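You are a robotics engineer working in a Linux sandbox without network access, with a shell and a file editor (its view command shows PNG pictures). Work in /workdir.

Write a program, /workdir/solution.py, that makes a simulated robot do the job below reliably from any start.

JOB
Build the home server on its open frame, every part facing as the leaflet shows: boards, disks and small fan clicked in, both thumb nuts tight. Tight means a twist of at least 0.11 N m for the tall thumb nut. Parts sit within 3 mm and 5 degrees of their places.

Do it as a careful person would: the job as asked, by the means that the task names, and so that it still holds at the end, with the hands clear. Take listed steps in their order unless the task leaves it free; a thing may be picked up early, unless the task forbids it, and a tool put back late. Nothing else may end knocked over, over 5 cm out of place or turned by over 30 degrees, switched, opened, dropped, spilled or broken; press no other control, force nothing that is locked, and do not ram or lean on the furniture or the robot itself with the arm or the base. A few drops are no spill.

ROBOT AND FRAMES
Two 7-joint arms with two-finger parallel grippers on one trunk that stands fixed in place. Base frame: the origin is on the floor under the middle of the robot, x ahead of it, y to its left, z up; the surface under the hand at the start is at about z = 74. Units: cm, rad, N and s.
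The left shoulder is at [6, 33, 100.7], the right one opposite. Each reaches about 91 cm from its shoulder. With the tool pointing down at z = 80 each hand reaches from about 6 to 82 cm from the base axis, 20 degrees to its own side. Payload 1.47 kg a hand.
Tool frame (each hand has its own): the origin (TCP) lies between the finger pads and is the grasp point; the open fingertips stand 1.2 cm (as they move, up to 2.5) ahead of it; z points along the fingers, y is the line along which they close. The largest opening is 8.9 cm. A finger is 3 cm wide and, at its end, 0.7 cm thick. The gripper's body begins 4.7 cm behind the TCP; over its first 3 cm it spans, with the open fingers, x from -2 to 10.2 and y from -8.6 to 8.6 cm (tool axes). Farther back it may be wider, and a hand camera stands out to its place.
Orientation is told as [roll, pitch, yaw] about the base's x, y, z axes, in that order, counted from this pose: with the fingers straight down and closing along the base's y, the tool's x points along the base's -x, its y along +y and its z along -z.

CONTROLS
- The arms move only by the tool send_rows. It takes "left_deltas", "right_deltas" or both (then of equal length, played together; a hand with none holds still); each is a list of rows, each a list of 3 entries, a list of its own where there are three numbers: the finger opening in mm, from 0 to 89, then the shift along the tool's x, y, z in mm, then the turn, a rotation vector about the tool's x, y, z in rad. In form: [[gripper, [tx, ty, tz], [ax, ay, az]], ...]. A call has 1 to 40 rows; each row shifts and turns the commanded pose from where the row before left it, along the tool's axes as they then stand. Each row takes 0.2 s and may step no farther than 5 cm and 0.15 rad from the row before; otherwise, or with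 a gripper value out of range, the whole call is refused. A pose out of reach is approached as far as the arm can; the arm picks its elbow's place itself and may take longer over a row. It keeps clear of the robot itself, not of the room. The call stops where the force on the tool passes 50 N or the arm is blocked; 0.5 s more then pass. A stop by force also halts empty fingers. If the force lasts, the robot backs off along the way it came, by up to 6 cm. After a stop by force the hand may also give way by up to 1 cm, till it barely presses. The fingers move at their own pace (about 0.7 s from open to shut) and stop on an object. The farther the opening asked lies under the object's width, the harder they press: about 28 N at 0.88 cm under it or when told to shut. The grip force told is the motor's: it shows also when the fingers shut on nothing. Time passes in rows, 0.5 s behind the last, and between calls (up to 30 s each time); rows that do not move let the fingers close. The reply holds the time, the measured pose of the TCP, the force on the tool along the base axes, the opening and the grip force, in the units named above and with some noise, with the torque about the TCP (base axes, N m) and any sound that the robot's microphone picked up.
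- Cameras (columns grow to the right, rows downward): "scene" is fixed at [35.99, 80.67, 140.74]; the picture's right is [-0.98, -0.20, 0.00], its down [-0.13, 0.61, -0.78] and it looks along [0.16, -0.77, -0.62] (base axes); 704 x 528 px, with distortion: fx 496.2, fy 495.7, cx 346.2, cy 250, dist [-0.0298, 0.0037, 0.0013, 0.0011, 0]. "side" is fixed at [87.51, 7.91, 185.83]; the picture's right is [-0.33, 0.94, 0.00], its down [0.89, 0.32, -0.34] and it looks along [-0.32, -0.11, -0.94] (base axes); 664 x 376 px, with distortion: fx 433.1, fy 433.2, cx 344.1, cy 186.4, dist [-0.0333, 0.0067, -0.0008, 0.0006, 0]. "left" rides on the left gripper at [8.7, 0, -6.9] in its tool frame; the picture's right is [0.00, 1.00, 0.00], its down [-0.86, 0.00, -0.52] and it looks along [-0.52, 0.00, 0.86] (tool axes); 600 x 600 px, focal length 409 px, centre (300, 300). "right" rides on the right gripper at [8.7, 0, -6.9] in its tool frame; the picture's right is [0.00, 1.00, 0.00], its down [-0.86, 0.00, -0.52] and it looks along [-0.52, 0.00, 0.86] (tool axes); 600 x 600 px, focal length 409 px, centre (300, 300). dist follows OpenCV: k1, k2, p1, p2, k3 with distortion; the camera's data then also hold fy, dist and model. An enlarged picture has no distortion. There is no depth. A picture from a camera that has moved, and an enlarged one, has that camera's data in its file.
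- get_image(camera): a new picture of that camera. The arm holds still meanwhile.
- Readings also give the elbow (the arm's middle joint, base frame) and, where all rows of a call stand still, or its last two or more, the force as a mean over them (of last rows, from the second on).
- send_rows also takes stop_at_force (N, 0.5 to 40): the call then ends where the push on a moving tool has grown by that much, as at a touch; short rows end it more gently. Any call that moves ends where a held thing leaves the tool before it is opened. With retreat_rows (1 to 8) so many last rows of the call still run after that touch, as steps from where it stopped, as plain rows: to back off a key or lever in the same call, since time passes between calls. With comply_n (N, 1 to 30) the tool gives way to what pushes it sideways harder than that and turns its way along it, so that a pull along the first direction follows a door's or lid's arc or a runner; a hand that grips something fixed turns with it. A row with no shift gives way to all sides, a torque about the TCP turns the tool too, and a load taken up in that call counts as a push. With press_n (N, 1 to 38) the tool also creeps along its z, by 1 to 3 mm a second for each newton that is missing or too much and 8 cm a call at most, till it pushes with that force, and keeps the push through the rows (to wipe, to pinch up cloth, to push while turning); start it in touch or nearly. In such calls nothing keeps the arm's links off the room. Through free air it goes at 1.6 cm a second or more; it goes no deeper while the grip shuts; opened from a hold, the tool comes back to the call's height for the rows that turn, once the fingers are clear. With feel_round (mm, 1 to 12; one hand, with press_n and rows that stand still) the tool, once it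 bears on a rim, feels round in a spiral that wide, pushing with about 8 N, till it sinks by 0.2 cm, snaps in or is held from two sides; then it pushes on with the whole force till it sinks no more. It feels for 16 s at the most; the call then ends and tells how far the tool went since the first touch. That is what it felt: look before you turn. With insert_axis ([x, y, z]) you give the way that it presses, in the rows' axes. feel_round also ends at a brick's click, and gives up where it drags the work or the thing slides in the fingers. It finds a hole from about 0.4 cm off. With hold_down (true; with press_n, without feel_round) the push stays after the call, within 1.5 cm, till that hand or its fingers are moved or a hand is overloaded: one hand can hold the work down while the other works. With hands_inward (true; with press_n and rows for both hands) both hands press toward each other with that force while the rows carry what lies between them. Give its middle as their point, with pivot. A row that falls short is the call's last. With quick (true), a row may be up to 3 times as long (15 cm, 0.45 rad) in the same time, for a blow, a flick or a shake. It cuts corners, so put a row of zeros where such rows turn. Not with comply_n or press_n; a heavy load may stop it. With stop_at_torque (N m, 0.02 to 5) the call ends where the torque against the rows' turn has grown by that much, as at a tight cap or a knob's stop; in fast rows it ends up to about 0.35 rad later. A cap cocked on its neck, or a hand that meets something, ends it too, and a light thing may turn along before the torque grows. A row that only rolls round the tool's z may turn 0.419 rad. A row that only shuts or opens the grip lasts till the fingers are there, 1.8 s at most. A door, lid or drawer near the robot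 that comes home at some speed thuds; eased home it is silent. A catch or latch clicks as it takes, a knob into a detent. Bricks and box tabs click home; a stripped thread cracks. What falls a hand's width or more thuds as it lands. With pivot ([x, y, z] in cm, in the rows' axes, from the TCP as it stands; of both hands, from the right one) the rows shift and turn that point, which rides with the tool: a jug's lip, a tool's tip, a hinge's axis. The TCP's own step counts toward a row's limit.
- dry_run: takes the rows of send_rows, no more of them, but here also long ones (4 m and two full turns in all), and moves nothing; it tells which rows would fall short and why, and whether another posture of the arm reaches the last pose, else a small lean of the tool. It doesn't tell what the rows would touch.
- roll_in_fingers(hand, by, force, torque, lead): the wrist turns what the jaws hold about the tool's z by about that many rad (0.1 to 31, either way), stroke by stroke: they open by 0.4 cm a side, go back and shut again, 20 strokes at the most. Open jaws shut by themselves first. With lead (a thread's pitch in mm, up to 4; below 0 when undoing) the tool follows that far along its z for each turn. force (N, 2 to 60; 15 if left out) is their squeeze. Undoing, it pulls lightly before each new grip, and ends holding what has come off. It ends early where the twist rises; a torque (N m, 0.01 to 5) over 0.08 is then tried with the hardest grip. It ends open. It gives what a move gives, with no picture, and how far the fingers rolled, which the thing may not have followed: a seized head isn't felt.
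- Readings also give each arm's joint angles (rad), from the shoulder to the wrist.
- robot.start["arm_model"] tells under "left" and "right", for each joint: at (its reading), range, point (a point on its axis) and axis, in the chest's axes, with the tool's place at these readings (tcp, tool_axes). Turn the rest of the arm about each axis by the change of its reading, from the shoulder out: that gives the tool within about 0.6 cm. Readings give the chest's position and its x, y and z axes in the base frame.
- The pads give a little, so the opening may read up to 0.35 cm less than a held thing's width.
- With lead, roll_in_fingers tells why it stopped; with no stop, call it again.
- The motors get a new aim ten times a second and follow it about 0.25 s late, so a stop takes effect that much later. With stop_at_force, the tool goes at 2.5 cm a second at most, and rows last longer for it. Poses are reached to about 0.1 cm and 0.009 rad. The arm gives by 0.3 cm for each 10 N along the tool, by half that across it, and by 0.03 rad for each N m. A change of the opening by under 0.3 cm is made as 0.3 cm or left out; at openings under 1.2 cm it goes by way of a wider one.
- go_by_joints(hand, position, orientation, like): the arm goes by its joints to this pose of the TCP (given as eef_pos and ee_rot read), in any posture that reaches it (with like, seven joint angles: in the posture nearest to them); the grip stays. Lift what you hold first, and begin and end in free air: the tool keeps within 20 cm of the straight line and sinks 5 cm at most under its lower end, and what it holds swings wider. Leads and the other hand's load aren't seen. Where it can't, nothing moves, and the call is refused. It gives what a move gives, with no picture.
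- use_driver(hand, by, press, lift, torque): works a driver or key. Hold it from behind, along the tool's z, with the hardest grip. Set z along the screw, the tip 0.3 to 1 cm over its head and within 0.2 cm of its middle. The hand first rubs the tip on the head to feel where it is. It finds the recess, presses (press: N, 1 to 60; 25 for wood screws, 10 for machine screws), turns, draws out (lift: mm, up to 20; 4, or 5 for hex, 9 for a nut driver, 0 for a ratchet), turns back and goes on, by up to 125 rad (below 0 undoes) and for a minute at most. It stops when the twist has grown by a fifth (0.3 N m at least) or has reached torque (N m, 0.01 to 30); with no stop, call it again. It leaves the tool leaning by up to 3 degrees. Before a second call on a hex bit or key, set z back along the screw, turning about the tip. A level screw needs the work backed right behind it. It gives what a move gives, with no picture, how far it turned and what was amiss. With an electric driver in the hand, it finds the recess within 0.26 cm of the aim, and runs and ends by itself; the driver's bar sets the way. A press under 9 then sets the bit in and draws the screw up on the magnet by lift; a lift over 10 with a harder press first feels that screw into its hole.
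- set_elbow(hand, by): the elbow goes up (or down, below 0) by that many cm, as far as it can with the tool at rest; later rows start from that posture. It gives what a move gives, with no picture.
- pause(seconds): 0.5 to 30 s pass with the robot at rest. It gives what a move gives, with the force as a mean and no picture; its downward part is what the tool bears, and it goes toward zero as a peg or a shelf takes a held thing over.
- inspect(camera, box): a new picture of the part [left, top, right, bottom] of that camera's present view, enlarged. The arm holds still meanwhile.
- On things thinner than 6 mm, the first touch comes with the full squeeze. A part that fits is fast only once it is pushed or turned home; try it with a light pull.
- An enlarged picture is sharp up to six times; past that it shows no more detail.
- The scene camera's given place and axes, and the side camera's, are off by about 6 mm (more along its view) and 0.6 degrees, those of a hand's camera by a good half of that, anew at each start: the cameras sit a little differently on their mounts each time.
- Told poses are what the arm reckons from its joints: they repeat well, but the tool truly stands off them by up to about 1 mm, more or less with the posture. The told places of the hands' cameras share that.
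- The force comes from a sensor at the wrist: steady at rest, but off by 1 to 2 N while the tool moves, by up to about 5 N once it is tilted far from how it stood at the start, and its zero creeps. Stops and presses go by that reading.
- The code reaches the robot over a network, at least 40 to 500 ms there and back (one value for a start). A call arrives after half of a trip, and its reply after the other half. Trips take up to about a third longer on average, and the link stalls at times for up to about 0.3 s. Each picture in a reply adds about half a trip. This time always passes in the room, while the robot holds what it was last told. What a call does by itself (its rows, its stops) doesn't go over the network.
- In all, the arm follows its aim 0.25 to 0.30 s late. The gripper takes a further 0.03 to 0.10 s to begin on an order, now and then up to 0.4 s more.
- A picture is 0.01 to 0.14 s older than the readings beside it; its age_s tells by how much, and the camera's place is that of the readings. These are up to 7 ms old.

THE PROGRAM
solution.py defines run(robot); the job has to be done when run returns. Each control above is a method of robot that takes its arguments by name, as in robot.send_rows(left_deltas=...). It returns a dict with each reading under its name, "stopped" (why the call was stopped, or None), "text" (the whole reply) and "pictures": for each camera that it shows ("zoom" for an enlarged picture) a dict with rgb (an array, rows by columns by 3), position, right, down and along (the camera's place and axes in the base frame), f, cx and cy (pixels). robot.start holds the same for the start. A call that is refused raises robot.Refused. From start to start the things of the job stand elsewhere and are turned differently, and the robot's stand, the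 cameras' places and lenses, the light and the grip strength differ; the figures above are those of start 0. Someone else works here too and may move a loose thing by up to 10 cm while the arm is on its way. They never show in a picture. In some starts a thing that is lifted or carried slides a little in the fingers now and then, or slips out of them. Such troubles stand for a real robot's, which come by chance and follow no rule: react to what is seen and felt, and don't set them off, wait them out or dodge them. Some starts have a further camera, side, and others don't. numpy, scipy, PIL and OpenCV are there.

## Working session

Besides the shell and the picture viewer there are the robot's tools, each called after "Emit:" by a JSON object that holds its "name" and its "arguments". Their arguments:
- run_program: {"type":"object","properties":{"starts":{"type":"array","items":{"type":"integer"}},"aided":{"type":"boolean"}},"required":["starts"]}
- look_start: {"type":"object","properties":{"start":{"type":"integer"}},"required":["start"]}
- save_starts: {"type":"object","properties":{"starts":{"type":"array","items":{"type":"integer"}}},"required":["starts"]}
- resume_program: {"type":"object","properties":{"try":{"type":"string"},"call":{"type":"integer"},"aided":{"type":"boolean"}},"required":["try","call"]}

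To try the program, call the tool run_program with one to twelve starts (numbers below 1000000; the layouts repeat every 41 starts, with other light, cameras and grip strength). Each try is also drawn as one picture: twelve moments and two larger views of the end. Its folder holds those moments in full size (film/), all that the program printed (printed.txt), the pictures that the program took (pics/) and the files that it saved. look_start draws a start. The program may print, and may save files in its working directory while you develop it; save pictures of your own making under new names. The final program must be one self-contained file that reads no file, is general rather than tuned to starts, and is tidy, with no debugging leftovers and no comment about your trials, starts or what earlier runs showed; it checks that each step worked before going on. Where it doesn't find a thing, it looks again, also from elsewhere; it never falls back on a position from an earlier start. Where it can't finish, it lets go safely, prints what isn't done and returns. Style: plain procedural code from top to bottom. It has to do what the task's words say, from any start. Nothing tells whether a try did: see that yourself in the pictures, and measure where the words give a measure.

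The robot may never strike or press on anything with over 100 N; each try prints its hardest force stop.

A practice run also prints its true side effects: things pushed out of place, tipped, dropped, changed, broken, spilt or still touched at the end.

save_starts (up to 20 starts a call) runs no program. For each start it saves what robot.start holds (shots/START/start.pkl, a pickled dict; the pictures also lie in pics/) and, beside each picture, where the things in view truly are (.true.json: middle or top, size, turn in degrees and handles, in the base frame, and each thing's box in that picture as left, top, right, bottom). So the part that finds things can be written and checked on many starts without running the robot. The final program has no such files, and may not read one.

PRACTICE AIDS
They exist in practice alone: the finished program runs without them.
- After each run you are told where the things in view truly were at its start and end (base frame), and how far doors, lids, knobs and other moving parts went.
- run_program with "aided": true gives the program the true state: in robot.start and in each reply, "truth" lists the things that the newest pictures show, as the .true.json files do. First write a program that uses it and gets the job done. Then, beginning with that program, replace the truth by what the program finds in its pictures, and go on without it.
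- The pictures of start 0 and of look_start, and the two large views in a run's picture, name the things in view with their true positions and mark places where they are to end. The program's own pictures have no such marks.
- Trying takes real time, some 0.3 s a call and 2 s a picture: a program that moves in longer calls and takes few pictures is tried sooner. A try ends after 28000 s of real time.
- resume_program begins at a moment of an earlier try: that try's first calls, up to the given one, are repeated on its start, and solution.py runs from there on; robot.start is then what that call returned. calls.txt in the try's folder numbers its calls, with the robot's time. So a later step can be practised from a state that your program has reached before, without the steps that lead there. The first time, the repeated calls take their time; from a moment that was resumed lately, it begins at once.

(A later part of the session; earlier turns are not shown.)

```bash
cd /workdir && cat src/30_fit.py src/35_search.py
```

```text
# ---------------------------------------------------------------- fitting a shape to a picture's edges

def project(view, points):
    """Pixel columns and rows, and depth, of points in the base frame."""
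    local = apply(inverse(view['T']), points)
    depth = np.maximum(local[..., 2], 0.5)
    return local[..., :2] / depth[..., None] * view['f'] + view['centre'], depth


def slab_hits(origin, rays, low, high):
    """Where rays enter and leave boxes, for each axis."""
    safe = np.where(np.abs(rays) < 1e-9, 1e-9, rays)[:, None]
    a, b = (low - origin) / safe, (high - origin) / safe
    return np.minimum(a, b), np.maximum(a, b)


def cast(origin, rays, things):
    """Distance, material and owner (index, -1 for the table) of what each ray meets first."""
    distance = np.where(rays[:, 2] < -1e-3, (TABLE - origin[2]) / np.minimum(rays[:, 2], -1e-3), 1e3)
    material = np.where(distance < 200, 0, UNKNOWN)
    owner = np.full(len(rays), -1)
    for index, item in enumerate(things):
        form, start = item['shape'], apply(inverse(item['T']), origin)
        local = rays @ item['T'][:3, :3]
        enter, leave = slab_hits(start, local, form['middle'] - form['half'], form['middle'] + form['half'])
        near = np.flatnonzero(enter.max(2)[:, 0] < leave.min(2)[:, 0])
        if not len(near):
            continue
        local = local[near]
        enter, leave = slab_hits(start, local, form['low'], form['high'])
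        enter, leave = enter.max(2), leave.min(2)
        for k in np.flatnonzero(form['round']):
            offset = start[:2] - (form['low'][k, :2] + form['high'][k, :2]) / 2
            radius = (form['high'][k, 0] - form['low'][k, 0]) / 2
            square = np.maximum(np.sum(local[:, :2] ** 2, 1), 1e-9)
            closest = -(local[:, :2] @ offset) / square
            chord = closest ** 2 - (offset @ offset - radius ** 2) / square
            chord = np.where(chord > 0, np.sqrt(np.abs(chord)), -1.0)
            enter[:, k] = np.maximum(enter[:, k], closest - chord)
            leave[:, k] = np.minimum(leave[:, k], closest + chord)
        enter = np.where((enter < leave) & (enter > 1.5), enter, np.inf)
        first = enter.argmin(1)
        reach = enter[np.arange(len(near)), first]
        nearer = reach < distance[near]
        near = near[nearer]
        distance[near], material[near], owner[near] = reach[nearer], form['material'][first[nearer]], index
    return distance, material, owner


def outline(view, item, others):
    """The points of a thing where the picture should show a change of colour."""
    T, samples, eye = item['T'], item['shape']['edges'], view['T'][:3, 3]
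    rays = unit(samples[:, :3] - apply(inverse(T), eye))
    first, second = np.sum(rays * samples[:, 6:9], 1), np.sum(rays * samples[:, 9:12], 1)
    keep = (first * second <= 0) & (np.abs(np.sum(rays * samples[:, 3:6], 1)) < 0.97)
    samples, rays = samples[keep], rays[keep]
    out = unit(np.cross(samples[:, 3:6], rays))
    out *= np.where(np.sum(out * (samples[:, 6:9] + samples[:, 9:12]), 1) < 0, -1, 1)[:, None]
    points, out = apply(T, samples[:, :3] + samples[:, 12:13] * out), out @ T[:3, :3].T
    pixels, depth = project(view, points)
    keep = np.all((pixels > 6) & (pixels < np.array(view['log'].shape[1::-1]) - 6), 1) & (depth > 2)
    samples, points, out, pixels, depth = samples[keep], points[keep], out[keep], pixels[keep], depth[keep]
    beside = out * (np.maximum(1.5 * depth / view['f'], 0.05) + 0.45 * samples[:, 12] * samples[:, 6:9].any(1))[:, None]
    things = [item] + [other for other in others if other is not item] + view['hands']
    inner = cast(eye, unit(points - beside - eye), things)
    outer = cast(eye, unit(points + beside - eye), things)
    distance, own = np.linalg.norm(points - eye, axis=1), item['shape']['material'][samples[:, 13].astype(int)]
    keep = ((inner[2] == 0) & (inner[1] == own) & (inner[0] > distance - 1.0) & (outer[1] != own)
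            & (outer[0] > distance - 0.5) & (outer[1] != UNKNOWN))
    ray = unit(points - eye)
    across = (project(view, points + 0.01 * out)[0] - pixels) / 0.01
    tangent = unit(project(view, points + 0.01 * np.cross(out, ray))[0] - pixels)
    normal = tangent[:, ::-1] * [1, -1]
    scale = np.sum(across * normal, 1)
    found = dict(points=points, out=out, pixels=pixels, normal=normal * np.sign(scale)[:, None], scale=np.abs(scale),
                 inside=own, outside=outer[1], samples=samples)
    return {key: value[keep] for key, value in found.items()}


def opponent(log_colour):
    """Two colour differences, and brightness at a low weight, as shading changes it most."""
    red, green, blue = np.moveaxis(log_colour, -1, 0)
    return np.stack([(red - green) * 0.71, (red + green - 2 * blue) * 0.41, (red + green + blue) * 0.17], -1)


def find_edges(view, line, reach):
    """Offsets (cm, outward) and strengths of the fitting colour changes near each outline point."""
    step = np.maximum(reach * line['scale'] / 12, 0.7)
    blur = float(np.round(0.6 * np.median(step), 1))
    image = cv2.GaussianBlur(view['log'], (0, 0), blur) if blur > 0.5 else view['log']
    offsets = np.arange(-14, 15) * step[:, None]
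    profile = 0
    for aside in (-2, -1, 0, 1, 2):
        base = line['pixels'] - 0.5 + aside * np.minimum(step, 1.5)[:, None] * line['normal'][:, ::-1] * [1, -1]
        where = (base[:, None] + offsets[..., None] * line['normal'][:, None]).astype(np.float32)
        profile = profile + cv2.remap(image, where, None, cv2.INTER_LINEAR, borderMode=cv2.BORDER_REPLICATE) / 5
    change = opponent(profile[:, :-2] - profile[:, 2:])
    expected = unit(COLOURS[line['inside']] - COLOURS[line['outside']])
    size = np.linalg.norm(change, axis=2)
    agreement = np.sum(change * expected[:, None], 2) / np.maximum(size, 1e-6)
    shiny = (line['inside'] >= METAL) | (line['outside'] >= METAL)
    gate = np.where(shiny[:, None], 0.8, np.clip((agreement - 0.1) / 0.6, 0, 1))
    level = np.linalg.norm(np.exp(profile[:, :-2] / 2) - np.exp(profile[:, 2:] / 2), axis=2)
    before, peak, after = level[:, :-2], level[:, 1:-1], level[:, 2:]
    between = np.clip((before - after) / np.minimum(2 * (before - 2 * peak + after), -1e-6), -0.5, 0.5)
    strength = (size * gate)[:, 1:-1] * (peak >= before) * (peak > after)
    strength = strength ** 2 / (strength ** 2 + (0.03 + 0.4 * strength.max(1, keepdims=True)) ** 2)
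    return (offsets[:, 2:-2] + between * step[:, None]) / line['scale'][:, None], strength ** 2


def pose_change(step, about):
    """The small motion (shift, rotation vector) in the axes of the pose 'about', as a base-frame pose."""
    return about @ pose(step[:3], turn(*step[3:])[:3, :3]) @ inverse(about)


def motion_rows(line, about):
    """How each outline point moves outward under a small motion in the axes of 'about'."""
    lever = np.cross(line['points'] - about[:3, 3], line['out'])
    return np.hstack([line['out'] @ about[:3, :3], lever @ about[:3, :3]])


def solve_edges(rows, offsets, strengths, grain, reach, spread, so_far):
    """The motion that brings most outline points onto edges, held back by what is known already."""
    step, prior = np.zeros(rows.shape[1]), 1 / np.square(spread)
    for width in reach * np.array([0.6, 0.45, 0.35, 0.25, 0.2, 0.15]):
        width = np.hypot(width, grain)
        weights = strengths * np.exp(-0.5 * ((offsets - (rows @ step)[:, None]) / width[:, None]) ** 2)
        weights /= (weights.sum(1, keepdims=True) + 0.05) * 6 * width[:, None] ** 2
        information = (rows.T * weights.sum(1)) @ rows + np.diag(prior)
        step = np.linalg.solve(information, rows.T @ (weights * offsets).sum(1) - prior * so_far)
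    return step, information


def fit(item, views, others, spread, about=None, reaches=(0.8, 0.4, 0.2, 0.12, 0.1)):
    """Moves a thing, with all that is mounted on it, onto its edges in the pictures. 'spread' is the doubt
    about its pose along and about the axes of 'about'. Returns the share of its outline that was found."""
    about = pose(middle_of(item)) if about is None else about
    so_far, group = np.zeros(6), [item] + item['mounted']
    for reach in reaches:
        lines = [(view, outline(view, each, others)) for view in views for each in group]
        lines = [(view, line) for view, line in lines if len(line['points']) >= 4]
        item['seen'] = sum(len(line['points']) for _, line in lines)
        if item['seen'] < 12:
            return 0.0
        offsets, strengths = [np.vstack(part) for part in zip(*[find_edges(view, line, reach) for view, line in lines])]
        rows = np.vstack([motion_rows(line, about) for _, line in lines])
        grain = np.concatenate([0.6 / line['scale'] + 0.008 for _, line in lines])
        step, item['information'] = solve_edges(rows, offsets, strengths, grain, reach, spread, so_far)
        so_far += step
        for each in group:
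            each['T'] = pose_change(step, about) @ each['T']
    close = np.abs(offsets - (rows @ step)[:, None]) < 2 * grain[:, None] + 0.02
    return float(np.mean((strengths * close).max(1) > 0.12))



# ---------------------------------------------------------------- searching pictures for a thing

CELL = 0.3
SHRINK = 2


def rays_through(view, pixels):
    return unit(np.c_[(pixels - view['centre']) / view['f'], np.ones(len(pixels))]) @ view['T'][:3, :3].T


def study(view, things):
    """Adds to a wide view how much each pixel looks like each material, and what known things explain."""
    size = len(view['log']) // SHRINK
    colour = opponent(cv2.resize(view['log'], (size, size), interpolation=cv2.INTER_AREA))
    table = TABLE_LOOK
    for width in ([0.12, 0.16, 0.4], [0.06, 0.08, 0.3]):
        similar = colour[np.all(np.abs(colour - table) < width, 2)]
        table = np.median(similar, 0) if len(similar) > 300 else table
    away = (colour[:, :, None] - table.astype(np.float32) - COLOURS) / COLOUR_SPREADS
    view['likeness'] = np.exp(-0.25 * np.sum(away ** 2, 3) ** 1.3).transpose(2, 0, 1).copy()
    view['likeness'][MATERIALS.index('paper')] = 1 - view['likeness'][0]
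    view['depth'], view['explained'] = np.full((size, size), 300, np.float32), np.zeros((size, size), np.float32)
    for item in view['hands'] + things:
        explain(view, item)


def pixels_of(view, item):
    """Rows, columns, depths and materials of the pixels that would show a thing."""
    pixels = project(view, apply(item['T'], corners(item['shape'])))[0] / SHRINK
    (left, top), (right, bottom) = np.clip([pixels.min(0), pixels.max(0) + 1], 0, len(view['depth'])).astype(int)
    rows, columns = np.mgrid[top:bottom, left:right].reshape(2, -1)
    depth, material, owner = cast(view['T'][:3, 3], rays_through(view, (np.c_[columns, rows] + 0.5) * SHRINK), [item])
    shown = (owner == 0) & (depth < view['depth'][rows, columns] + 0.3)
    return rows[shown], columns[shown], depth[shown], material[shown]


def explain(view, item):
    rows, columns, depth, material = pixels_of(view, item)
    view['depth'][rows, columns] = depth
    for index in set(material) - {UNKNOWN}:
        mask = np.zeros_like(view['depth'])
        mask[rows[material == index], columns[material == index]] = 1
        fitting = cv2.dilate(mask, np.ones((5, 5))) * np.minimum(2 * view['likeness'][index], 1)
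        view['explained'] = np.maximum(view['explained'], cv2.dilate(fitting, np.ones((3, 3))))


def evidence(views, area, height, material):
    """A map of how much the views speak for this material (None: for nothing new) at this height."""
    points = np.float32(np.dstack(np.meshgrid(*area, [height], indexing='ij')))
    total, count, free = 0, 0.4, 0
    for view in views:
        local = cv2.transform(points, inverse(view['T'])[:3])
        where = (local[..., :2] * (view['f'] / np.maximum(local[..., 2:], 1)) + np.float32(view['centre'])) / SHRINK - 0.5
        depth, explained, likeness = [cv2.remap(layer, where, None, cv2.INTER_LINEAR) for layer in
                                      (view['depth'], view['explained'], view['likeness'][material or 0])]
        seen = depth > np.sqrt(np.einsum('ijk,ijk->ij', local, local)) - 1.0
        total, count = total + seen * (1 - 0.9 * explained) * likeness, count + seen * (1 - 0.6 * explained)
        free = np.maximum(free, np.where(seen, np.maximum(likeness, explained), 0.3))
    return np.float32(free if material is None else total / count)


def stencil(item):
    """A thing seen from straight above, as weighted masks for each height and material and for its rim."""
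    reach = int(np.linalg.norm(apply(item['T'], corners(item['shape']))[:, :2], axis=1).max() / CELL) + 5
    cells = np.mgrid[-reach:reach + 1, -reach:reach + 1].reshape(2, -1).T * CELL
    eye = np.array([0, 0, 5000.0])
    depth, material, owner = [part.reshape(2 * reach + 1, -1) for part in
                              cast(eye, unit(np.c_[cells, np.full(len(cells), TABLE)] - eye), [item])]
    inside = owner == 0
    tops = np.where(inside, eye[2] - depth, 0).astype(np.float32)
    spacing = 1.5
    rim = (cv2.dilate(inside.astype(np.uint8), np.ones((7, 7))) > cv2.dilate(inside.astype(np.uint8), np.ones((3, 3))))
    groups = [(int(index), inside & (material == index), tops) for index in set(material[inside]) - {UNKNOWN}]
    shares = np.array([mask.sum() ** 0.3 for _, mask, _ in groups])
    groups.append((None, rim, cv2.dilate(tops, np.ones((7, 7)))))
    layers = []
    for (index, mask, heights), share in zip(groups, [*0.65 * shares / shares.sum(), 0.35]):
        levels = np.round((heights - tops.max()) / spacing)
        for level in set(levels[mask]):
            part = mask & (levels == level)
            layers.append((heights[part].mean(), index, np.float32(part * share / mask.sum())))
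    return layers


def guesses(views, area, kind, rest, count, yaws=None):
    """The likeliest poses of a thing that rests like this, found by turning and sliding its stencil."""
    layers = stencil(thing(kind, rest))
    maps = [evidence(views, area, height, material) for height, material, _ in layers]
    size = len(layers[0][2])
    if yaws is None:
        yaws = np.arange(0, 360 // SYMMETRY.get(kind, 1) if rest[2, 2] > 0.99 else 360, 6 if size > 60 else 10)
    scores = []
    for yaw in yaws:
        spin = cv2.getRotationMatrix2D((size // 2, size // 2), float(yaw), 1)
        scores.append(sum(cv2.filter2D(each, -1, cv2.warpAffine(mask, spin, (size, size)), borderType=cv2.BORDER_CONSTANT)
                          for each, (_, _, mask) in zip(maps, layers)))
    scores, found = np.array(scores), []
    for _ in range(count):
        index, row, column = np.unravel_index(scores.argmax(), scores.shape)
        found.append((scores.max(), shift(area[0][row], area[1][column], 0) @ turn(0, 0, np.radians(yaws[index])) @ rest))
        alike = np.abs(wrapped(np.radians(yaws - yaws[index]))) < 0.6
        scores[alike, max(row - 6, 0):row + 7, max(column - 6, 0):column + 7] = 0
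    return found


def agreement(item, views):
    """How well the colours that a thing would show at its pose agree with the views (0 to 1)."""
    sums, counts = np.zeros(len(MATERIALS)), np.zeros(len(MATERIALS))
    for view in views:
        rows, columns, _, material = pixels_of(view, item)
        likeness = view['likeness'][material, rows, columns] * (1 - 0.7 * view['explained'][rows, columns])
        sums += np.bincount(material, likeness, len(MATERIALS))
        counts += np.bincount(material, minlength=len(MATERIALS))
    sums, counts = sums[:UNKNOWN], counts[:UNKNOWN]
    return float(np.sum(sums / (counts + 3) * counts ** 0.3) / max(np.sum(counts ** 0.3), 1))


def resting(kind, R=None, level=TABLE):
    """The pose of a thing that is turned by R and rests on this level, with its middle over the origin."""
    T = np.eye(4) if R is None else R
    points = apply(T, corners(SHAPES[kind]))
    return shift(*-apply(T, SHAPES[kind]['middle'])[:2], level - points[:, 2].min()) @ T


def best_match(kind, poses, views, things, spread):
    """The thing at the best fitting one of these rough poses, with a score from 0 to 1."""
    found = []
    for T in poses:
        item = thing(kind, T)
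        share = fit(item, views, things, spread, reaches=(1.6, 1.0, 0.6, 0.4) if spread[2] > 0.3 else (0.8, 0.5, 0.35))
        item['score'] = np.sqrt(share * agreement(item, views))
        found.append(item)
    return max(found, key=lambda item: item['score'])
```

```bash
cd /workdir && cat src/40_kinematics.py src/45_clearance.py src/50_motion.py src/55_looking.py
```

```text
# ---------------------------------------------------------------- the arms' kinematics

TOOL_DOWN = np.diag([-1.0, 1.0, -1.0])
EASY_POSTURE = np.array([0.0, 0.0, 0.0, 1.9, 0.0, 1.2, 0.0])
JOINT_MARGIN = 0.16


def arm_model(reading, hand):
    told = reading['arm_model'][hand]
    chest = pose(reading['chest position'], np.array(reading['chest axes']).T)
    axes = unit(np.array(told['axis']) @ chest[:3, :3].T)
    tool = pose(told['tcp'], Rotation.from_matrix(np.array(told['tool_axes']).T).as_matrix())
    return dict(at=np.array(told['at']), limits=np.array(told['range']).T + [[JOINT_MARGIN], [-JOINT_MARGIN]],
                points=apply(chest, told['point']), axes=axes, tool=chest @ tool,
                skews=np.array([np.cross(np.eye(3), axis) for axis in axes]))


def forward(model, joints):
    """Tool poses, and points on and directions of the joints' axes, for rows of joint angles."""
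    T = np.tile(np.eye(4), (len(joints), 1, 1))
    link, points, axes = T.copy(), [], []
    for angle, point, axis, skew in zip((joints - model['at']).T, model['points'], model['axes'], model['skews']):
        points.append(T[:, :3, :3] @ point + T[:, :3, 3])
        axes.append(T[:, :3, :3] @ axis)
        angle = angle[:, None, None]
        link[:, :3, :3] = np.eye(3) + np.sin(angle) * skew + (1 - np.cos(angle)) * (skew @ skew)
        link[:, :3, 3] = point - link[:, :3, :3] @ point
        T = T @ link
    return T @ model['tool'], np.stack(points, 1), np.stack(axes, 1)


def postures(model, goals, start=None):
    """Elbow-up joint angles for tool poses, and whether they reach them."""
    goals = np.asarray(goals)
    low, high = model['limits']
    if start is None:
        wrist = goals[:, :3, 3] - 18 * goals[:, :3, 2] - model['points'][0]
        joints = np.tile(EASY_POSTURE, (len(goals), 1))
        joints[:, 0] = np.arctan2(wrist[:, 1], wrist[:, 0]) * model['axes'][0, 2]
    else:
        joints = np.broadcast_to(start, (len(goals), 7)).copy()
    for count in range(24):
        T, points, axes = forward(model, joints)
        twist = Rotation.from_matrix(goals[:, :3, :3] @ T[:, :3, :3].transpose(0, 2, 1)).as_rotvec()
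        if count == 0 and start is None:
            joints[:, 6] = wrapped(np.sum(twist * axes[:, 6], 1))
            continue
        error = np.hstack([goals[:, :3, 3] - T[:, :3, 3], 25 * twist])
        jacobian = np.concatenate([np.cross(axes, T[:, None, :3, 3] - points), 25 * axes], 2)
        free = count < 8 and start is None
        if not free:
            pull = np.einsum('nji,ni->nj', jacobian, error)
            jacobian *= ~((joints <= low) & (pull < 0) | (joints >= high) & (pull > 0))[..., None]
        ease = -joints * [0, 0, 0.4, 0, 0.2, 0, 0] * (count < 16)
        square = jacobian.transpose(0, 2, 1) @ jacobian + (1.0 + 0.5 * np.sum(error ** 2, 1))[:, None, None] * np.eye(6)
        rest = error - np.einsum('nji,nj->ni', jacobian, ease)
        joints += ease + (jacobian @ np.linalg.solve(square, rest[..., None]))[..., 0]
        joints = np.c_[np.clip(joints, low, high)[:, :6], wrapped(joints[:, 6])] if free else np.clip(joints, low, high)
    return joints, np.linalg.norm(error, axis=1) < 0.1


# ---------------------------------------------------------------- keeping clear of things

def box_gaps(poses, first, second):
    """The least gap between two sets of boxes (middles, halves), for poses of the first in the second."""
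    axes, own = np.broadcast_to(np.eye(3), (len(poses), 3, 3)), poses[:, :3, :3].transpose(0, 2, 1)
    crossed = np.cross(axes[:, :, None], own[:, None]).reshape(-1, 9, 3)
    axes = np.concatenate([axes, own, unit(crossed + 1e-7)], 1)
    own = axes @ poses[:, :3, :3]
    apart = (own @ first[0].T + axes @ poses[:, :3, 3:])[..., None] - (axes @ second[0].T)[:, :, None]
    reach = (np.abs(own) @ first[1].T)[..., None] + (np.abs(axes) @ second[1].T)[:, :, None]
    return (np.abs(apart) - reach).max(1).min((1, 2))


def clearance(form, poses, things, enough=3.0):
    """For each pose of a shape, its gap to the nearest of the things; below 0 they overlap."""
    poses = np.asarray(poses).reshape(-1, 4, 4)
    least = np.full(len(poses), enough)
    for item in things:
        local, pair = inverse(item['T']) @ poses, (form, item['shape'])
        rough = box_gaps(local, *[(each['middle'][None], each['half'][None]) for each in pair])
        near = np.flatnonzero((rough < least) & (least > -0.3))
        boxes = [((each['high'] + each['low']) / 2, (each['high'] - each['low']) / 2) for each in pair]
        for some in np.array_split(near, len(near) // 200 + 1) if len(near) else []:
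            least[some] = np.minimum(least[some], box_gaps(local[some], *boxes))
    return least


def corners(form):
    """The corners of all of a shape's boxes."""
    ends = np.array(np.meshgrid([0, 1], [0, 1], [0, 1])).reshape(3, -1).T
    return np.where(ends[:, None], form['high'], form['low']).reshape(-1, 3)


# ---------------------------------------------------------------- moving the arms

HANDS = ('left', 'right')
OPEN = 8.9
CEILING = TABLE + 10.5


class Trouble(Exception):
    """A step did not go as it should."""


def other_hand(hand):
    return HANDS[hand == 'left']


def tool(job, hand):
    return job[hand]['tool']


def tool_is_at(job, hand, T):
    job[hand]['tool'] = T
    if job[hand]['held']:
        job[hand]['held']['T'] = T @ job[hand]['in hand']


def joints_of(job, hand):
    return np.array(job['now'][hand + '_joint angles'])


def opening_of(job, hand):
    return job['now'][hand + '_gripper_width']


def force_on(job, hand):
    return np.array(job['now'][hand + '_wrist_force'])


def hear(job, reply):
    heard = ' '.join(line for line in reply['text'].lower().split('\n') if line.startswith('heard'))
    job['clicks'] += 'snap' in heard or 'click' in heard
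    return reply


def take_in(job, reply):
    """Notes a reply's readings and sounds, and moves held things along with the hands."""
    job['now'].update(reply)
    hear(job, reply)
    for hand in HANDS:
        axes = Rotation.from_euler('xyz', reply[hand + '_ee_rot']).as_matrix() @ TOOL_DOWN
        tool_is_at(job, hand, pose(reply[hand + '_eef_pos'], axes))
    return reply


def obstacles(job, hand, apart_from=()):
    """All that this hand, with what it holds, must keep clear of."""
    skipped = [job[hand]['held'], *apart_from]
    return [item for item in job['things'] + job['bounds'] if not any(item is each for each in skipped)]


def room_for(job, hand, poses, things):
    """The gap between the things and the hand with its load, for each pose."""
    arm, poses = job[hand], np.asarray(poses)
    gaps = clearance(hand_shape(opening_of(job, hand)), poses, things)
    if arm['held']:
        gaps = np.minimum(gaps, clearance(arm['held']['shape'], poses @ arm['in hand'], things))
    return gaps


def steps_between(start, goal, step):
    distance, angle = difference(start, goal)
    count = int(np.ceil(max(distance / step, angle / min(0.14, 0.04 * step + 0.02), 1e-6)))
    return [blend(start, goal, (k + 1) / count) for k in range(count)]


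def play(job, hand, poses, **options):
    """Sends one row for each pose, beginning where the tool is now."""
    before, rows = tool(job, hand), []
    for after in poses:
        change, before = inverse(before) @ after, after
        rows.append([10 * job[hand]['asked'], list(10 * change[:3, 3]), list(rotation_vector(change))])
    for first in range(0, len(rows), 40):
        reply = take_in(job, job['robot'].send_rows(**{hand + '_deltas': rows[first:first + 40]}, **options))
        if reply['stopped']:
            break
    return reply


def move(job, hand, *goals, step=3.0, **options):
    """Goes straight from goal to goal, by 'step' cm in each row."""
    poses = [tool(job, hand)]
    for goal in goals:
        poses += steps_between(poses[-1], goal, step)
    return play(job, hand, poses[1:], **options)


def set_fingers(job, hand, opening):
    if abs(opening - job[hand]['asked']) > 0.05:
        job[hand]['asked'] = float(np.clip(opening, 0, OPEN))
        play(job, hand, [tool(job, hand)])
    return opening_of(job, hand)


def swing(job, hand, goal, like):
    angles = Rotation.from_matrix(goal[:3, :3] @ TOOL_DOWN).as_euler('xyz')
    return take_in(job, job['robot'].go_by_joints(hand=hand, position=list(goal[:3, 3]), orientation=list(angles),
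                                                  like=list(like)))


def lifted(job, hand, T, extra):
    """A pose over the given one from which the hand and its load pass over everything on the table."""
    arm = job[hand]
    points = corners(hand_shape(opening_of(job, hand)))
    if arm['held']:
        points = np.vstack([points, apply(arm['in hand'], corners(arm['held']['shape']))])
    T = raised(T, max(CEILING + extra - apply(T, points)[:, 2].min(), 0))
    inward = unit((arm['model']['points'][0] - T[:3, 3]) * [1, 1, 0])
    options = np.array([shift(*inward * distance) @ T for distance in (0, 1, 2, 3.5, 5, 8, 12, 18, -4, -8)])
    joints, reached = postures(arm['model'], options)
    best = np.argmax(reached & (room_for(job, hand, options, job['bounds']) > 1.5))
    return options[best], joints[best]


def route(job, hand, goal):
    """Poses over the start and over the goal, and postures between them, such that the swing is clear."""
    model, here = job[hand]['model'], tool(job, hand)
    cover = thing('cover', np.eye(4), shape(box('unknown', (job['table'][0] - 5, 200), 200, (0, CEILING - 1.5))))
    for extra in (0, 3, 7, 12, 18):
        (leave, _), (arrive, last) = lifted(job, hand, here, extra), lifted(job, hand, goal, extra)
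        first = postures(model, [leave], joints_of(job, hand))[0][0]
        for tuck in (0, 0.3, 0.6):
            share = np.linspace(0, 1, 25)[:, None]
            joints = first + share * (last - first) + tuck * np.sin(np.pi * share) * [0, -1, 0, 0.8, 0, 0.2, 0]
            if room_for(job, hand, forward(model, joints)[0], job['bounds'] + [cover]).min() > 0.3:
                return leave, joints[[8, 16, 24] if tuck else [12, 24] if abs(last - first)[0] > 1 else [24]], arrive
    raise Trouble('there is no clear way for the %s arm' % hand)


def go(job, hand, goal):
    """Brings the tool to a pose in free air: straight if it is near, else over the things on the table."""
    arm, here = job[hand], tool(job, hand)
    near = np.abs(postures(arm['model'], [goal])[0][0] - joints_of(job, hand)).max() < 0.7
    if near and room_for(job, hand, steps_between(here, goal, 1.0), obstacles(job, hand)).min() > 1.0:
        reply = move(job, hand, goal)
    else:
        leave, joints, arrive = route(job, hand, goal)
        if difference(here, leave)[0] > 0.3:
            move(job, hand, leave)
        for T, like in zip([*forward(arm['model'], joints)[0][:-1], arrive], joints):
            reply = swing(job, hand, T, like)
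        if difference(arrive, goal)[0] > 0.3:
            reply = move(job, hand, goal)
    if difference(tool(job, hand), goal)[0] > 1.5:
        raise Trouble('the %s arm did not get through (%s)' % (hand, reply['stopped']))


def resting_place(job, hand):
    side = 1 if hand == 'left' else -1
    return pose(job[hand]['model']['points'][0] + [25, side * 6, 6], turn(0, 0, np.pi)[:3, :3] @ TOOL_DOWN)


def park(job, hand):
    """Folds an empty arm up, out of the other's way."""
    if not job[hand]['held'] and difference(tool(job, hand), resting_place(job, hand))[0] > 2:
        go(job, hand, resting_place(job, hand))


def travel(job, hand, goal):
    park(job, other_hand(hand))
    go(job, hand, goal)


# ---------------------------------------------------------------- looking with the hand cameras

PICTURE_SIZE = 600
CAMERA_SLANT = 0.543


def camera_pose(told):
    axes = Rotation.from_matrix(np.column_stack([told['right'], told['down'], told['along']]))
    return pose(told['position'], axes.as_matrix())


def make_view(job, told, hand):
    """A picture with its camera's pose, and the hands that may hide parts of it."""
    tool_is_at(job, hand, camera_pose(told) @ inverse(job[hand]['camera']))
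    hands = [thing('hand', tool(job, each), hand_shape(opening_of(job, each), 0.3)) for each in HANDS]
    return dict(T=camera_pose(told) @ job[hand]['mount'], f=told['f'], centre=np.array([told['cx'], told['cy']]),
                hand=hand, hands=hands, rgb=told['rgb'], log=np.log(told['rgb'].astype(np.float32) + 8))


def picture(job, hand, points=None, border=1.5):
    """A hand camera's picture, enlarged to show these points with a border (cm) round them."""
    if points is None:
        return make_view(job, hear(job, job['robot'].get_image(camera=hand))['pictures'][hand], hand)
    lens = dict(job[hand]['lens'], T=tool(job, hand) @ job[hand]['camera'] @ job[hand]['mount'])
    pixels, depth = project(lens, points)
    rim = (border * lens['f'] / depth)[:, None]
    low, high = np.clip([(pixels - rim).min(0), (pixels + rim).max(0)], 0, PICTURE_SIZE)
    size = int(np.clip((high - low).max(), 110, PICTURE_SIZE))
    left, top = np.clip((low + high - size) / 2, 0, PICTURE_SIZE - size).astype(int).tolist()
    reply = hear(job, job['robot'].inspect(camera=hand, box=[left, top, left + size, top + size]))
    return make_view(job, reply['pictures']['zoom'], hand)


def aimed(job, hand, target, distance, heading, slant):
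    """The tool pose whose camera looks at the target, slanting from the vertical toward the heading."""
    T = turn(0, 0, heading) @ turn(0, CAMERA_SLANT - slant, 0) @ pose(axes=TOOL_DOWN)
    return pose(target - apply(T @ job[hand]['camera'], [0, 0, distance])) @ T


def vantages(job, hand, target, distance):
    """Headings from which a hand can look at the target, with the tool pose for each."""
    found = {}
    for slant in (0.55, 0.3, 0.8, 0.05):
        headings = [heading for heading in range(0, 360, 30) if heading not in found]
        poses = [aimed(job, hand, target, distance, np.radians(heading), slant) for heading in headings]
        if poses:
            joints, reached = postures(job[hand]['model'], poses)
            reached &= (joints[:, 3] > 0.8) & (room_for(job, hand, poses, obstacles(job, hand)) > 2.5)
            found.update({heading: T for heading, T, good in zip(headings, poses, reached) if good})
    return found


def settle(job):
    return take_in(job, job['robot'].pause(seconds=0.5))


def calibrate(job, hand, item, wide_views):
    """Finds how the camera really sits on a hand, from pictures of one thing taken from all round."""
    toward = (job[hand]['model']['points'][0] - middle_of(item)) * [1, 1, 0]
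    places = vantages(job, hand, middle_of(item) + unit(toward) * max(np.linalg.norm(toward) - 56, 0), 24)
    order = sorted(places, key=lambda heading: postures(job[hand]['model'], [places[heading]])[0][0, 6])
    views = list(wide_views)
    for heading in order[1::max(len(order) // 4, 1)]:
        travel(job, hand, places[heading])
        settle(job)
        views.append(picture(job, hand))
    about, so_far = pose(middle_of(item)), np.zeros(12)
    spread = [0.35] * 3 + [0.007] * 3 + [1.5, 1.5, 1e-4, 1e-5, 1e-5, 0.1]
    for reach in (1.6, 1.2, 0.9, 0.6, 0.4, 0.3, 0.2, 0.2):
        lines = [(view, outline(view, item, job['things'])) for view in views]
        lines = [(view, line) for view, line in lines if len(line['points']) >= 4]
        offsets, strengths = [np.vstack(part) for part in zip(*[find_edges(view, line, reach) for view, line in lines])]
        rows = np.vstack([np.hstack([-motion_rows(line, view['T']), motion_rows(line, about)]) for view, line in lines])
        grain = np.concatenate([0.6 / line['scale'] + 0.008 for _, line in lines])
        step = solve_edges(rows, offsets, strengths, grain, reach, spread, so_far)[0]
        so_far += step
        item['T'] = pose_change(step[6:], about) @ item['T']
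        change = pose_change(step[:6], np.eye(4))
        job[hand]['mount'] = job[hand]['mount'] @ change
        for view in views:
            view['T'] = view['T'] @ change
```

```bash
cd /workdir && cat src/60_grips.py src/65_planning.py src/70_seats.py src/80_survey.py
```

```text
# ---------------------------------------------------------------- ways to hold a part

# For each part, the boxes that may be gripped: x, y and z range, the axes along which the fingers
# may close, how deep they reach, the most they may lean (degrees), and a cost.
GRIP_PLACES = {
    'board': [((-8.5, -6.1), (-4.45, 6.75), (0.16, 3.35), 'x', 2.4, 30, 0)],
    'processor': [((-1.95, 1.95), (-1.95, 1.95), (0, 0.7), 'xy', 0.42, 0, 0)],
    'memory': [((-0.35, 0.35), (-6.65, 6.65), (0.6, 3.4), 'x', 1.4, 45, 0),
               ((-0.35, 0.35), (-6.65, 6.65), (0, 3.4), 'z', 0.6, 15, 1)],
    'cooler': [((-2.78, 2.78), (-2.55, 2.55), (0.8, 3.55), 'x', 1.9, 45, 0),
               ((-2.78, 2.78), (-2.55, 2.55), (0.8, 3.2), 'y', 1.4, 45, 0.5),
               ((-2.78, 2.78), (-2.55, 2.55), (0, 3.3), 'z', 2.0, 45, 2)],
    'nut': [((-0.82, 0.82), (-0.82, 0.82), (2.8, 4.2), 'x', 1.5, 45, 0)],
    'small fan': [((-2.5, 2.5), (-2.5, 2.5), (0, 1.4), 'xy', 0.9, 30, 0)],
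    'card': [((-1.8, 2.4), (-0.62, 0.62), (2.2, 5.6), 'y', 2.0, 45, 0),
             ((-4.0, 4.0), (-0.62, 0.62), (0, 5.6), 'z', 1.1, 60, 0)],
    'disk': [((-0.35, 0.35), (-5.0, 5.0), (0, 7.0), 'x', 2.2, 45, 0),
             ((-0.35, 0.35), (-5.0, 5.0), (0, 7.0), 'z', 0.6, 15, 1)],
    'power supply': [((-2.0, 2.0), (-7.5, 7.5), (0, 8.15), 'x', 3.4, 60, 0),
                     ((-2.0, 2.0), (-7.5, 7.5), (0, 8.15), 'z', 3.0, 45, 1)],
    'large fan': [((-4.0, 4.0), (-1.25, 1.25), (0, 8.0), 'y', 2.6, 45, 0),
                  ((-4.0, 4.0), (-1.25, 1.25), (0, 8.0), 'xz', 2.6, 45, 0.2)],
}
FINGER_HALF = 1.6
HEAVY = ('board', 'power supply')


def loose(width):
    """The opening with which the fingers come and go."""
    return min(width + 0.9, OPEN)


def variants(kind):
    """The turns about its upright axis that leave a part as it was."""
    count = SYMMETRY.get(kind, 1)
    return [turn(0, 0, 2 * np.pi * k / count) for k in range(count)]


def tool_at_tip(tip, closing, down, lean, opening):
    """The tool pose whose fingers lean about their closing axis and reach down as far as 'tip'."""
    side = np.cross(closing, down)
    along = np.cos(lean) * down + np.sin(lean) * side
    aside = np.clip(lean / 0.78, -1, 1) * np.cos(lean) * side - abs(np.sin(lean)) * down
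    return pose(tip + FINGER_HALF * aside - fingertip(opening) * along,
                np.column_stack([np.cross(closing, along), closing, along]))


def square_grips(kind):
    """Grips with the pads flat on a part: tool pose in the part's axes, width, way down and cost."""
    for *ranges, axes, depth, most, cost in GRIP_PLACES[kind]:
        middle, size = np.mean(ranges, 1), np.ptp(ranges, axis=1)
        for closing, down, flip, sign, deep in itertools.product(axes, range(3), (1, -1), (1, -1), (1, 0.66)):
            closing = 'xyz'.index(closing)
            if down == closing or (deep < 1 and depth * deep < 0.85) or (deep < 1 and kind == 'nut'):
                continue
            free, way = 3 - closing - down, sign * np.eye(3)[down]
            count = int(max(size[free] / 2 - 0.8, 0) // 1.2)
            for offset, lean in itertools.product(range(-count, count + 1), range(-most, most + 1, 15)):
                tip = middle + way * (min(depth, size[down] - 0.2) * deep - size[down] / 2) + 1.2 * offset * np.eye(3)[free]
                lever = (tip - SHAPES[kind]['middle'])[free] / (1.7 if kind in HEAVY else 4.0)
                yield dict(T=tool_at_tip(tip, flip * np.eye(3)[closing], way, np.radians(lean), size[closing]),
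                           width=size[closing], down=way, cost=cost + (lean / 60) ** 2 + lever ** 2 + 1 - deep)


def tipping_grips():
    """Grips across the top of a power supply that stands too far off for a square one: it tips into them."""
    for tilt, flip, offset in itertools.product(np.radians(np.r_[-42:0:6, 6:43:6]), (1, -1), (0, -3, 3)):
        along, closing = np.array([np.sin(tilt), 0, -np.cos(tilt)]), np.array([np.cos(tilt), 0, np.sin(tilt)])
        width = (4.0 + 2.0 * abs(np.sin(tilt))) / np.cos(tilt)
        tip = np.sign(tilt) * (np.array([2.0, 0, 0]) - closing * width / 2) + [0, offset, 8.15] + 2.0 * along
        yield dict(T=tool_at_tip(tip, flip * closing, along, 0, width), width=width, down=-UP, tips=True,
                   cost=5 + (tilt / 0.3) ** 2 + abs(offset))


def grips_on(kind):
    """All ways to hold a part in which the open hand is clear of it."""
    found, itself = list(square_grips(kind)), [thing(kind, np.eye(4))]
    for width in {grip['width'] for grip in found}:
        same = [grip for grip in found if grip['width'] == width]
        for opening in (width + 0.25, loose(width)):
            for grip, gap in zip(same, clearance(hand_shape(opening), [grip['T'] for grip in same], itself)):
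                grip['cost'] += 0 if gap > 0.03 else np.inf
    found = [grip for grip in found if np.isfinite(grip['cost'])]
    if kind == 'nut':
        return [dict(grip, T=spin @ grip['T'], down=apply(spin, grip['down'])) for grip in found for spin in variants(kind)[:6]]
    return found + list(tipping_grips() if kind == 'power supply' else [])


def hover_over(T):
    return raised(T, 3.0) @ shift(0, 0, -4.0)


def pose_costs(job, hand, poses, widths, things):
    """What it costs a hand to come down to each pose and leave it again; infinite where it cannot."""
    costs = np.where(poses[:, 2, 2] < -0.45, (np.arccos(np.clip(-poses[:, 2, 2], -1, 1)) / 0.9) ** 2, np.inf)
    costs[np.linalg.norm(poses[:, :3, 3] - 18 * poses[:, :3, 2] - job[hand]['model']['points'][0], axis=1) > 76] = np.inf
    for path in (poses, raised(poses, 8.0), hover_over(poses)):
        alive = np.flatnonzero(np.isfinite(costs))
        if len(alive):
            joints, reached = postures(job[hand]['model'], path[alive])
            strain = np.maximum(1.1 - joints[:, 3], 0) ** 2 * 2 + np.maximum(np.abs(joints[:, 6]) - 2.7, 0)
            costs[alive] += np.where(reached & (joints[:, 3] > 0.5), strain, np.inf)
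    for width in set(widths):
        for path, opening, heed in [(poses, width, 0.5), (poses, loose(width), 1), (raised(poses, 1.5), loose(width), 0.5),
                                    (raised(poses, 3.0), loose(width), 0.5), (hover_over(poses), loose(width), 0.5)]:
            alive, form = np.flatnonzero(np.isfinite(costs) & (widths == width)), hand_shape(opening)
            gaps = clearance(form, path[alive], things + job['bounds'][1:], 0.8)
            clear = (gaps > 0.02) & (clearance(form, path[alive], job['bounds'][:1], 0.8) > 0.06)
            costs[alive] += np.where(clear, heed * 2 * (0.8 - gaps) ** 2, np.inf)
    return costs


# ---------------------------------------------------------------- planning a part's way

REGRIP = 3.0
ON_FACE, ON_BACK, UPRIGHT = turn(np.pi / 2, 0, 0), turn(-np.pi / 2, 0, 0), np.eye(4)
ON_LEFT, ON_RIGHT, UPSIDE_DOWN = turn(0, -np.pi / 2, 0), turn(0, np.pi / 2, 0), turn(np.pi, 0, 0)

ALL_SIDES = [UPRIGHT, ON_FACE, ON_BACK, ON_LEFT, ON_RIGHT, UPSIDE_DOWN]

# How a part stands on the table so that the next grip can take it to its seat, and how else it may rest.
STANDS = {'card': [ON_LEFT], 'memory': [], 'disk': []}
RESTS = {'card': [ON_FACE, ON_BACK], 'memory': [ON_LEFT, ON_RIGHT], 'disk': [ON_LEFT, ON_RIGHT],
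         'nut': [UPRIGHT, ON_FACE, UPSIDE_DOWN], 'board': [UPRIGHT], 'processor': [UPRIGHT, UPSIDE_DOWN]}


def cost_table(job, hand, item, poses, grips):
    """The cost of holding a part with each grip (columns) at each of its poses (rows)."""
    if not len(poses) or not grips:
        return np.full((len(poses), len(grips)), np.inf)
    tools = np.asarray(poses)[:, None] @ np.array([grip['T'] for grip in grips])
    usable = (np.abs(tools[..., 2, 1]) < 0.3) | [bool(grip.get('tips')) for grip in grips]
    widths = np.broadcast_to([grip['width'] for grip in grips], usable.shape)
    costs = np.full(usable.shape, np.inf)
    costs[usable] = pose_costs(job, hand, tools[usable], widths[usable], [each for each in job['things'] if each is not item])
    return costs


def shortlist(grips, costs, each=2):
    """The cheapest few usable grips for each direction of the hand, with their costs."""
    chosen, counts = [], {}
    for index in np.argsort(costs)[:np.isfinite(costs).sum()]:
        key = tuple(np.round(grips[index]['T'][:3, 1:3].ravel(), 1) + 0)
        counts[key] = counts.get(key, 0) + 1
        if counts[key] <= each:
            chosen.append(index)
    return [grips[index] for index in chosen], costs[chosen]


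def fit_for_seat(item, grip):
    """A nut has to be held along its axis to be turned."""
    return not grip.get('tips') and (item['kind'] != 'nut' or grip['T'][2, 2] < -0.998)


def spots(job, item, rests):
    """Poses on the bare table, within easy reach, in which a part can be put down in one of these ways."""
    (rows, columns), others = table_area(job), [each for each in job['things'] if each is not item]
    room = cv2.distanceTransform(np.uint8(job['bare']), cv2.DIST_L2, 5) * CELL
    places = np.stack(np.meshgrid(rows, columns, [0], indexing='ij'), 3)[::8, ::8].reshape(-1, 3)
    free = np.minimum(room[::8, ::8].ravel(), clearance(shape(box('unknown', 0.1, 0.1, (TABLE + 0.1, TABLE + 9))),
                                                        [pose(place) for place in places], others, 9))
    reach = np.array([np.linalg.norm((places - job[hand]['model']['points'][0])[:, :2], axis=1) for hand in HANDS])
    merit, found = np.where(free > 3, free, -99) - 0.3 * np.maximum(np.abs(reach - 52) - 10, 0).sum(0), []
    for _ in range(9):
        place = places[merit.argmax()]
        merit[np.linalg.norm(places - place, axis=1) < 9] = -999
        for rest, yaw in itertools.product(rests, range(0, 360, 30)):
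            T = pose(place) @ turn(0, 0, np.radians(yaw)) @ resting(item['kind'], rest)
            cells = (apply(T, corners(item['shape']))[:, :2] - [rows[0], columns[0]]) / CELL
            if room[tuple(np.clip(cells, 0, np.array(room.shape) - 1).astype(int).T)].min() > 1.0:
                found.append(T)
    gaps = clearance(item['shape'], found, others)
    return [T for T, gap in zip(found, gaps) if gap > 1.5]


def carries(job, item, takes, poses, onward=0.0):
    """The cheapest way to bring a part to one of the poses, as cost, hand, grip and pose."""
    ways = [(np.inf, None, None, None)]
    onward = np.broadcast_to(onward, len(poses))
    poses, onward = [T for T, cost in zip(poses, onward) if np.isfinite(cost)], onward[np.isfinite(onward)]
    for hand, (grips, costs) in takes.items():
        table = cost_table(job, hand, item, poses, grips) + costs + onward[:, None]
        ways += [(cost, hand, grip, T) for T, row in zip(poses, table) for grip, cost in zip(grips, row)]
    return min(ways, key=lambda way: way[0])


def ways_to_take(job, item):
    """For each hand, the grips that come down on a part as it lies, and their costs."""
    grips = [grip for grip in job['grips'][item['kind']] if (item['T'][:3, :3] @ grip['down'])[2] < -0.9]
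    return {hand: (grips, cost_table(job, hand, item, [item['T']], grips)[0] + [grip['cost'] for grip in grips])
            for hand in HANDS}


def plan(job, item, goals, regrip):
    """The best next carry of a part toward one of the goals, as cost, hand, grip and pose to bring it to.
    'regrip' is the cost of putting it on the table on the way."""
    takes, kind = ways_to_take(job, item), item['kind']
    way = carries(job, item, {hand: shortlist(grips, np.where([fit_for_seat(item, grip) for grip in grips], costs, np.inf), 8)
                              for hand, (grips, costs) in takes.items()}, goals)
    takes = {hand: shortlist(*each) for hand, each in takes.items()}
    if way[0] > regrip + 0.5:
        stands = spots(job, item, STANDS.get(kind, [UPRIGHT]))
        way = min(way, carries(job, item, takes, stands, regrip + onward_costs(job, item, stands, goals)), key=lambda each: each[0])
    if not np.isfinite(way[0]):
        stands = spots(job, item, RESTS.get(kind, ALL_SIDES))
        way = carries(job, item, takes, stands, [2 * regrip + 6 * (1 - T[2, 2]) for T in stands])
    note('plan', kind, round(way[0], 1), way[1], way[1] and (way[2]['T'][:3, 2], way[2]['T'][:3, 3], round(float(way[2]['width']), 1)), way[1] and way[3][:3, 3]) #D
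    return way


def onward_costs(job, item, stands, goals):
    """For each pose on the table, the least cost of carrying the part on to a goal."""
    offered = [grip for grip in job['grips'][item['kind']] if fit_for_seat(item, grip)]
    least = np.full(len(stands), np.inf)
    for hand in HANDS:
        costs = cost_table(job, hand, item, goals, offered).min(0) + [grip['cost'] for grip in offered]
        grips, costs = shortlist(offered, costs, 1)
        least = np.minimum(least, (cost_table(job, hand, item, stands, grips[:12]) + costs[:12]).min(1, initial=np.inf))
    return least


# ---------------------------------------------------------------- the leaflet's steps

def on_board(x, y, z):
    return tuple(np.add(BOARD_AT, (x, y, z)))


# Each step: the part, its places on the frame, how far it slides in, and where to press it till it clicks.
STEPS = [('board', [BOARD_AT], 0.7, (1.7, -1.4, 0.16)),
         ('processor', [on_board(-0.8, 2.2, 0.62)], 0.3, None),
         ('memory', [on_board(4.7, 1.2, 0.26), on_board(7.1, 1.2, 0.26)], 0.6, (0, 0, 3.4)),
         ('cooler', [on_board(-0.8, 2.2, 1.16)], 1.4, None),
         ('nut', [on_board(*stud, 1.94) for stud in STUDS], 1.2, None),
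         ('small fan', [on_board(-0.8, 2.2, 4.36)], 0.4, (0, 0, 1.4)),
         ('card', [on_board(-1.5, -6.6, 0.26)], 0.6, (0, 0, 5.6)),
         ('disk', [(6.0, -2.5, PLATE), (8.8, -2.5, PLATE)], 2.2, (0, 0, 7.0)),
         ('power supply', [(13.8, -2.5, PLATE)], 1.6, None),
         ('large fan', [(-10.0, 9.3, PLATE), (0.0, 9.3, PLATE)], 2.6, None)]


# ---------------------------------------------------------------- taking stock

# Each hand's views of its half of the table: target (x, y), heading, slant (degrees) and distance.
SURVEY = [((64, 10), 180, 10, 48), ((80, 36), 170, 2, 47), ((58, 50), 130, 22, 48), ((56, 50), 40, 32, 54),
          ((58, 10), 0, 28, 52)]
LEVEL, UNEVEN = [1, 1, 1e-4, 1e-5, 1e-5, 0.15], [1.5, 1.5, 0.5, 0.1, 0.1, 0.15]
FOUND = 0.38

# The things in the order in which they are searched for, and how each may rest: turn and height of its foot.
STOCK = [('board', [(UPRIGHT, 0.7)]), ('holder', [(UPRIGHT, 0)]), ('memory', [(UPRIGHT, 0.6)]), ('memory', [(UPRIGHT, 0.6)]),
         ('disk', [(UPRIGHT, 0.6)]), ('disk', [(UPRIGHT, 0.6)]), ('power supply', [(UPRIGHT, 0)]),
         ('large fan', [(UPRIGHT, 0)]), ('large fan', [(UPRIGHT, 0)]), ('cooler', [(UPRIGHT, 0)]),
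         ('small fan', [(UPRIGHT, 0)]), ('card', [(ON_FACE, -0.2), (ON_BACK, -0.2), (UPRIGHT, 0.6)]),
         ('processor', [(UPRIGHT, 1.0)]), ('nut', [(ON_FACE, 0), (UPRIGHT, 0)]), ('nut', [(ON_FACE, 0), (UPRIGHT, 0)])]


def set_bounds(job, front, right, left):
    """The table, and the walls that may stand close to its ends."""
    job['table'] = (front, right, left)
    solids = [box('unknown', (front, 200), (right, left), (0, TABLE)),
              box('unknown', (-50, 200), (right - 50, right - 9), (0, 250)),
              box('unknown', (-50, 200), (left + 9, left + 50), (0, 250))]
    job['bounds'] = [thing('room', np.eye(4), shape(each)) for each in solids]


def begin(robot):
    job = dict(robot=robot, now={}, things=[], clicks=0, grips={kind: grips_on(kind) for kind in GRIP_PLACES})
    for hand in HANDS:
        job[hand] = dict(model=arm_model(robot.start, hand), held=None, asked=OPEN, mount=np.eye(4))
    take_in(job, robot.start)
    for hand in HANDS:
        told = robot.start['pictures'][hand]
        job[hand].update(camera=inverse(tool(job, hand)) @ camera_pose(told),
                         lens=dict(f=told['f'], centre=np.array([told['cx'], told['cy']])))
    set_bounds(job, 25, -55, 65)
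    return job


def survey_views(job):
    """Pictures of the whole table from high up."""
    views = []
    for hand, side in zip(HANDS, (1, -1)):
        for (x, y), heading, slant, distance in SURVEY:
            travel(job, hand, aimed(job, hand, np.array([x, side * y, TABLE]), distance,
                                    side * np.radians(heading), np.radians(slant)))
            views.append(picture(job, hand))
    return views


def table_area(job):
    front, right, left = job['table']
    return np.arange(front - 6, front + 66, CELL), np.arange(right - 3, left + 3, CELL)


def search(kind, rests, views, area, things):
    """The best match for a thing in the views, resting in one of these ways."""
    rough = sum((guesses(views, area, kind, resting(kind, R, TABLE + foot), 3) for R, foot in rests), [])
    rough = [T for _, T in sorted(rough, key=lambda guess: -guess[0])[:3 + len(rests)]]
    return best_match(kind, rough, views, things, UNEVEN if kind in ('board', 'card') or len(rests) > 3 else LEVEL)


def find_table(job, views):
    area = np.arange(10, 115, CELL), np.arange(-90, 100, CELL)
    bare = evidence(views, area, TABLE, 0) > 0.4
    rows, columns = np.flatnonzero(bare.sum(1) > 60), np.flatnonzero(bare.sum(0) > 40)
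    set_bounds(job, area[0][rows[0]], *area[1][columns[[0, -1]]])
    job['bare'] = evidence(views, table_area(job), TABLE, 0) > 0.3


def find_leaflet(job, views):
    """The leaflet's stand is in the arms' way, so it joins the bounds."""
    rows, columns = table_area(job)
    rough = guesses(views, (rows[90:], columns[60:-60]), 'leaflet foot', resting('leaflet foot', turn(-0.53, 0, 0), TABLE + 0.5),
                    3, np.arange(-126, -50, 4))
    spread = [2, 2, 0.4, 0.02, 0.02, 0.15]
    leaflet = thing('leaflet', best_match('leaflet foot', [T for _, T in rough], views, job['things'], spread)['T'])
    if fit(leaflet, views, job['things'], spread, reaches=(2.0, 1.2, 0.7)) > 0.5:
        job['bounds'].append(leaflet)
        add_thing(job, leaflet, views)


def add_thing(job, item, views):
    job['things'].append(item)
    for view in views:
        explain(view, item)


def take_stock(job):
    """Finds the table, the frame and all parts, and calibrates the hand cameras on the frame."""
    for hand in HANDS:
        move(job, hand, pose(resting_place(job, hand)[:3, 3] + [8, 0, 0], tool(job, hand)[:3, :3]), step=4.5)
    views = survey_views(job)
    for view in views:
        study(view, [])
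    find_table(job, views)
    frame = job['frame'] = search('frame', [(UPRIGHT, 0)], views, table_area(job), [])
    if frame['score'] < FOUND:
        raise Trouble('the frame is not to be seen')
    add_thing(job, frame, views)
    find_leaflet(job, views)
    for hand in HANDS[::-1]:
        calibrate(job, hand, frame, [view for view in views if view['hand'] == hand])
        note('mount', hand, job[hand]['mount'][:3, 3], rotation_vector(job[hand]['mount']) * 1000, told_pose(frame)) #D
    for view in views:
        study(view, job['things'])
    job['parts'] = []
    for kind, rests in STOCK:
        item = search(kind, rests, views, table_area(job), job['things'])
        job['parts'].append(item)
        note('found', kind, round(item['score'], 2), told_pose(item)) #D
        if item['score'] > FOUND:
            add_thing(job, item, views)
    return views
```

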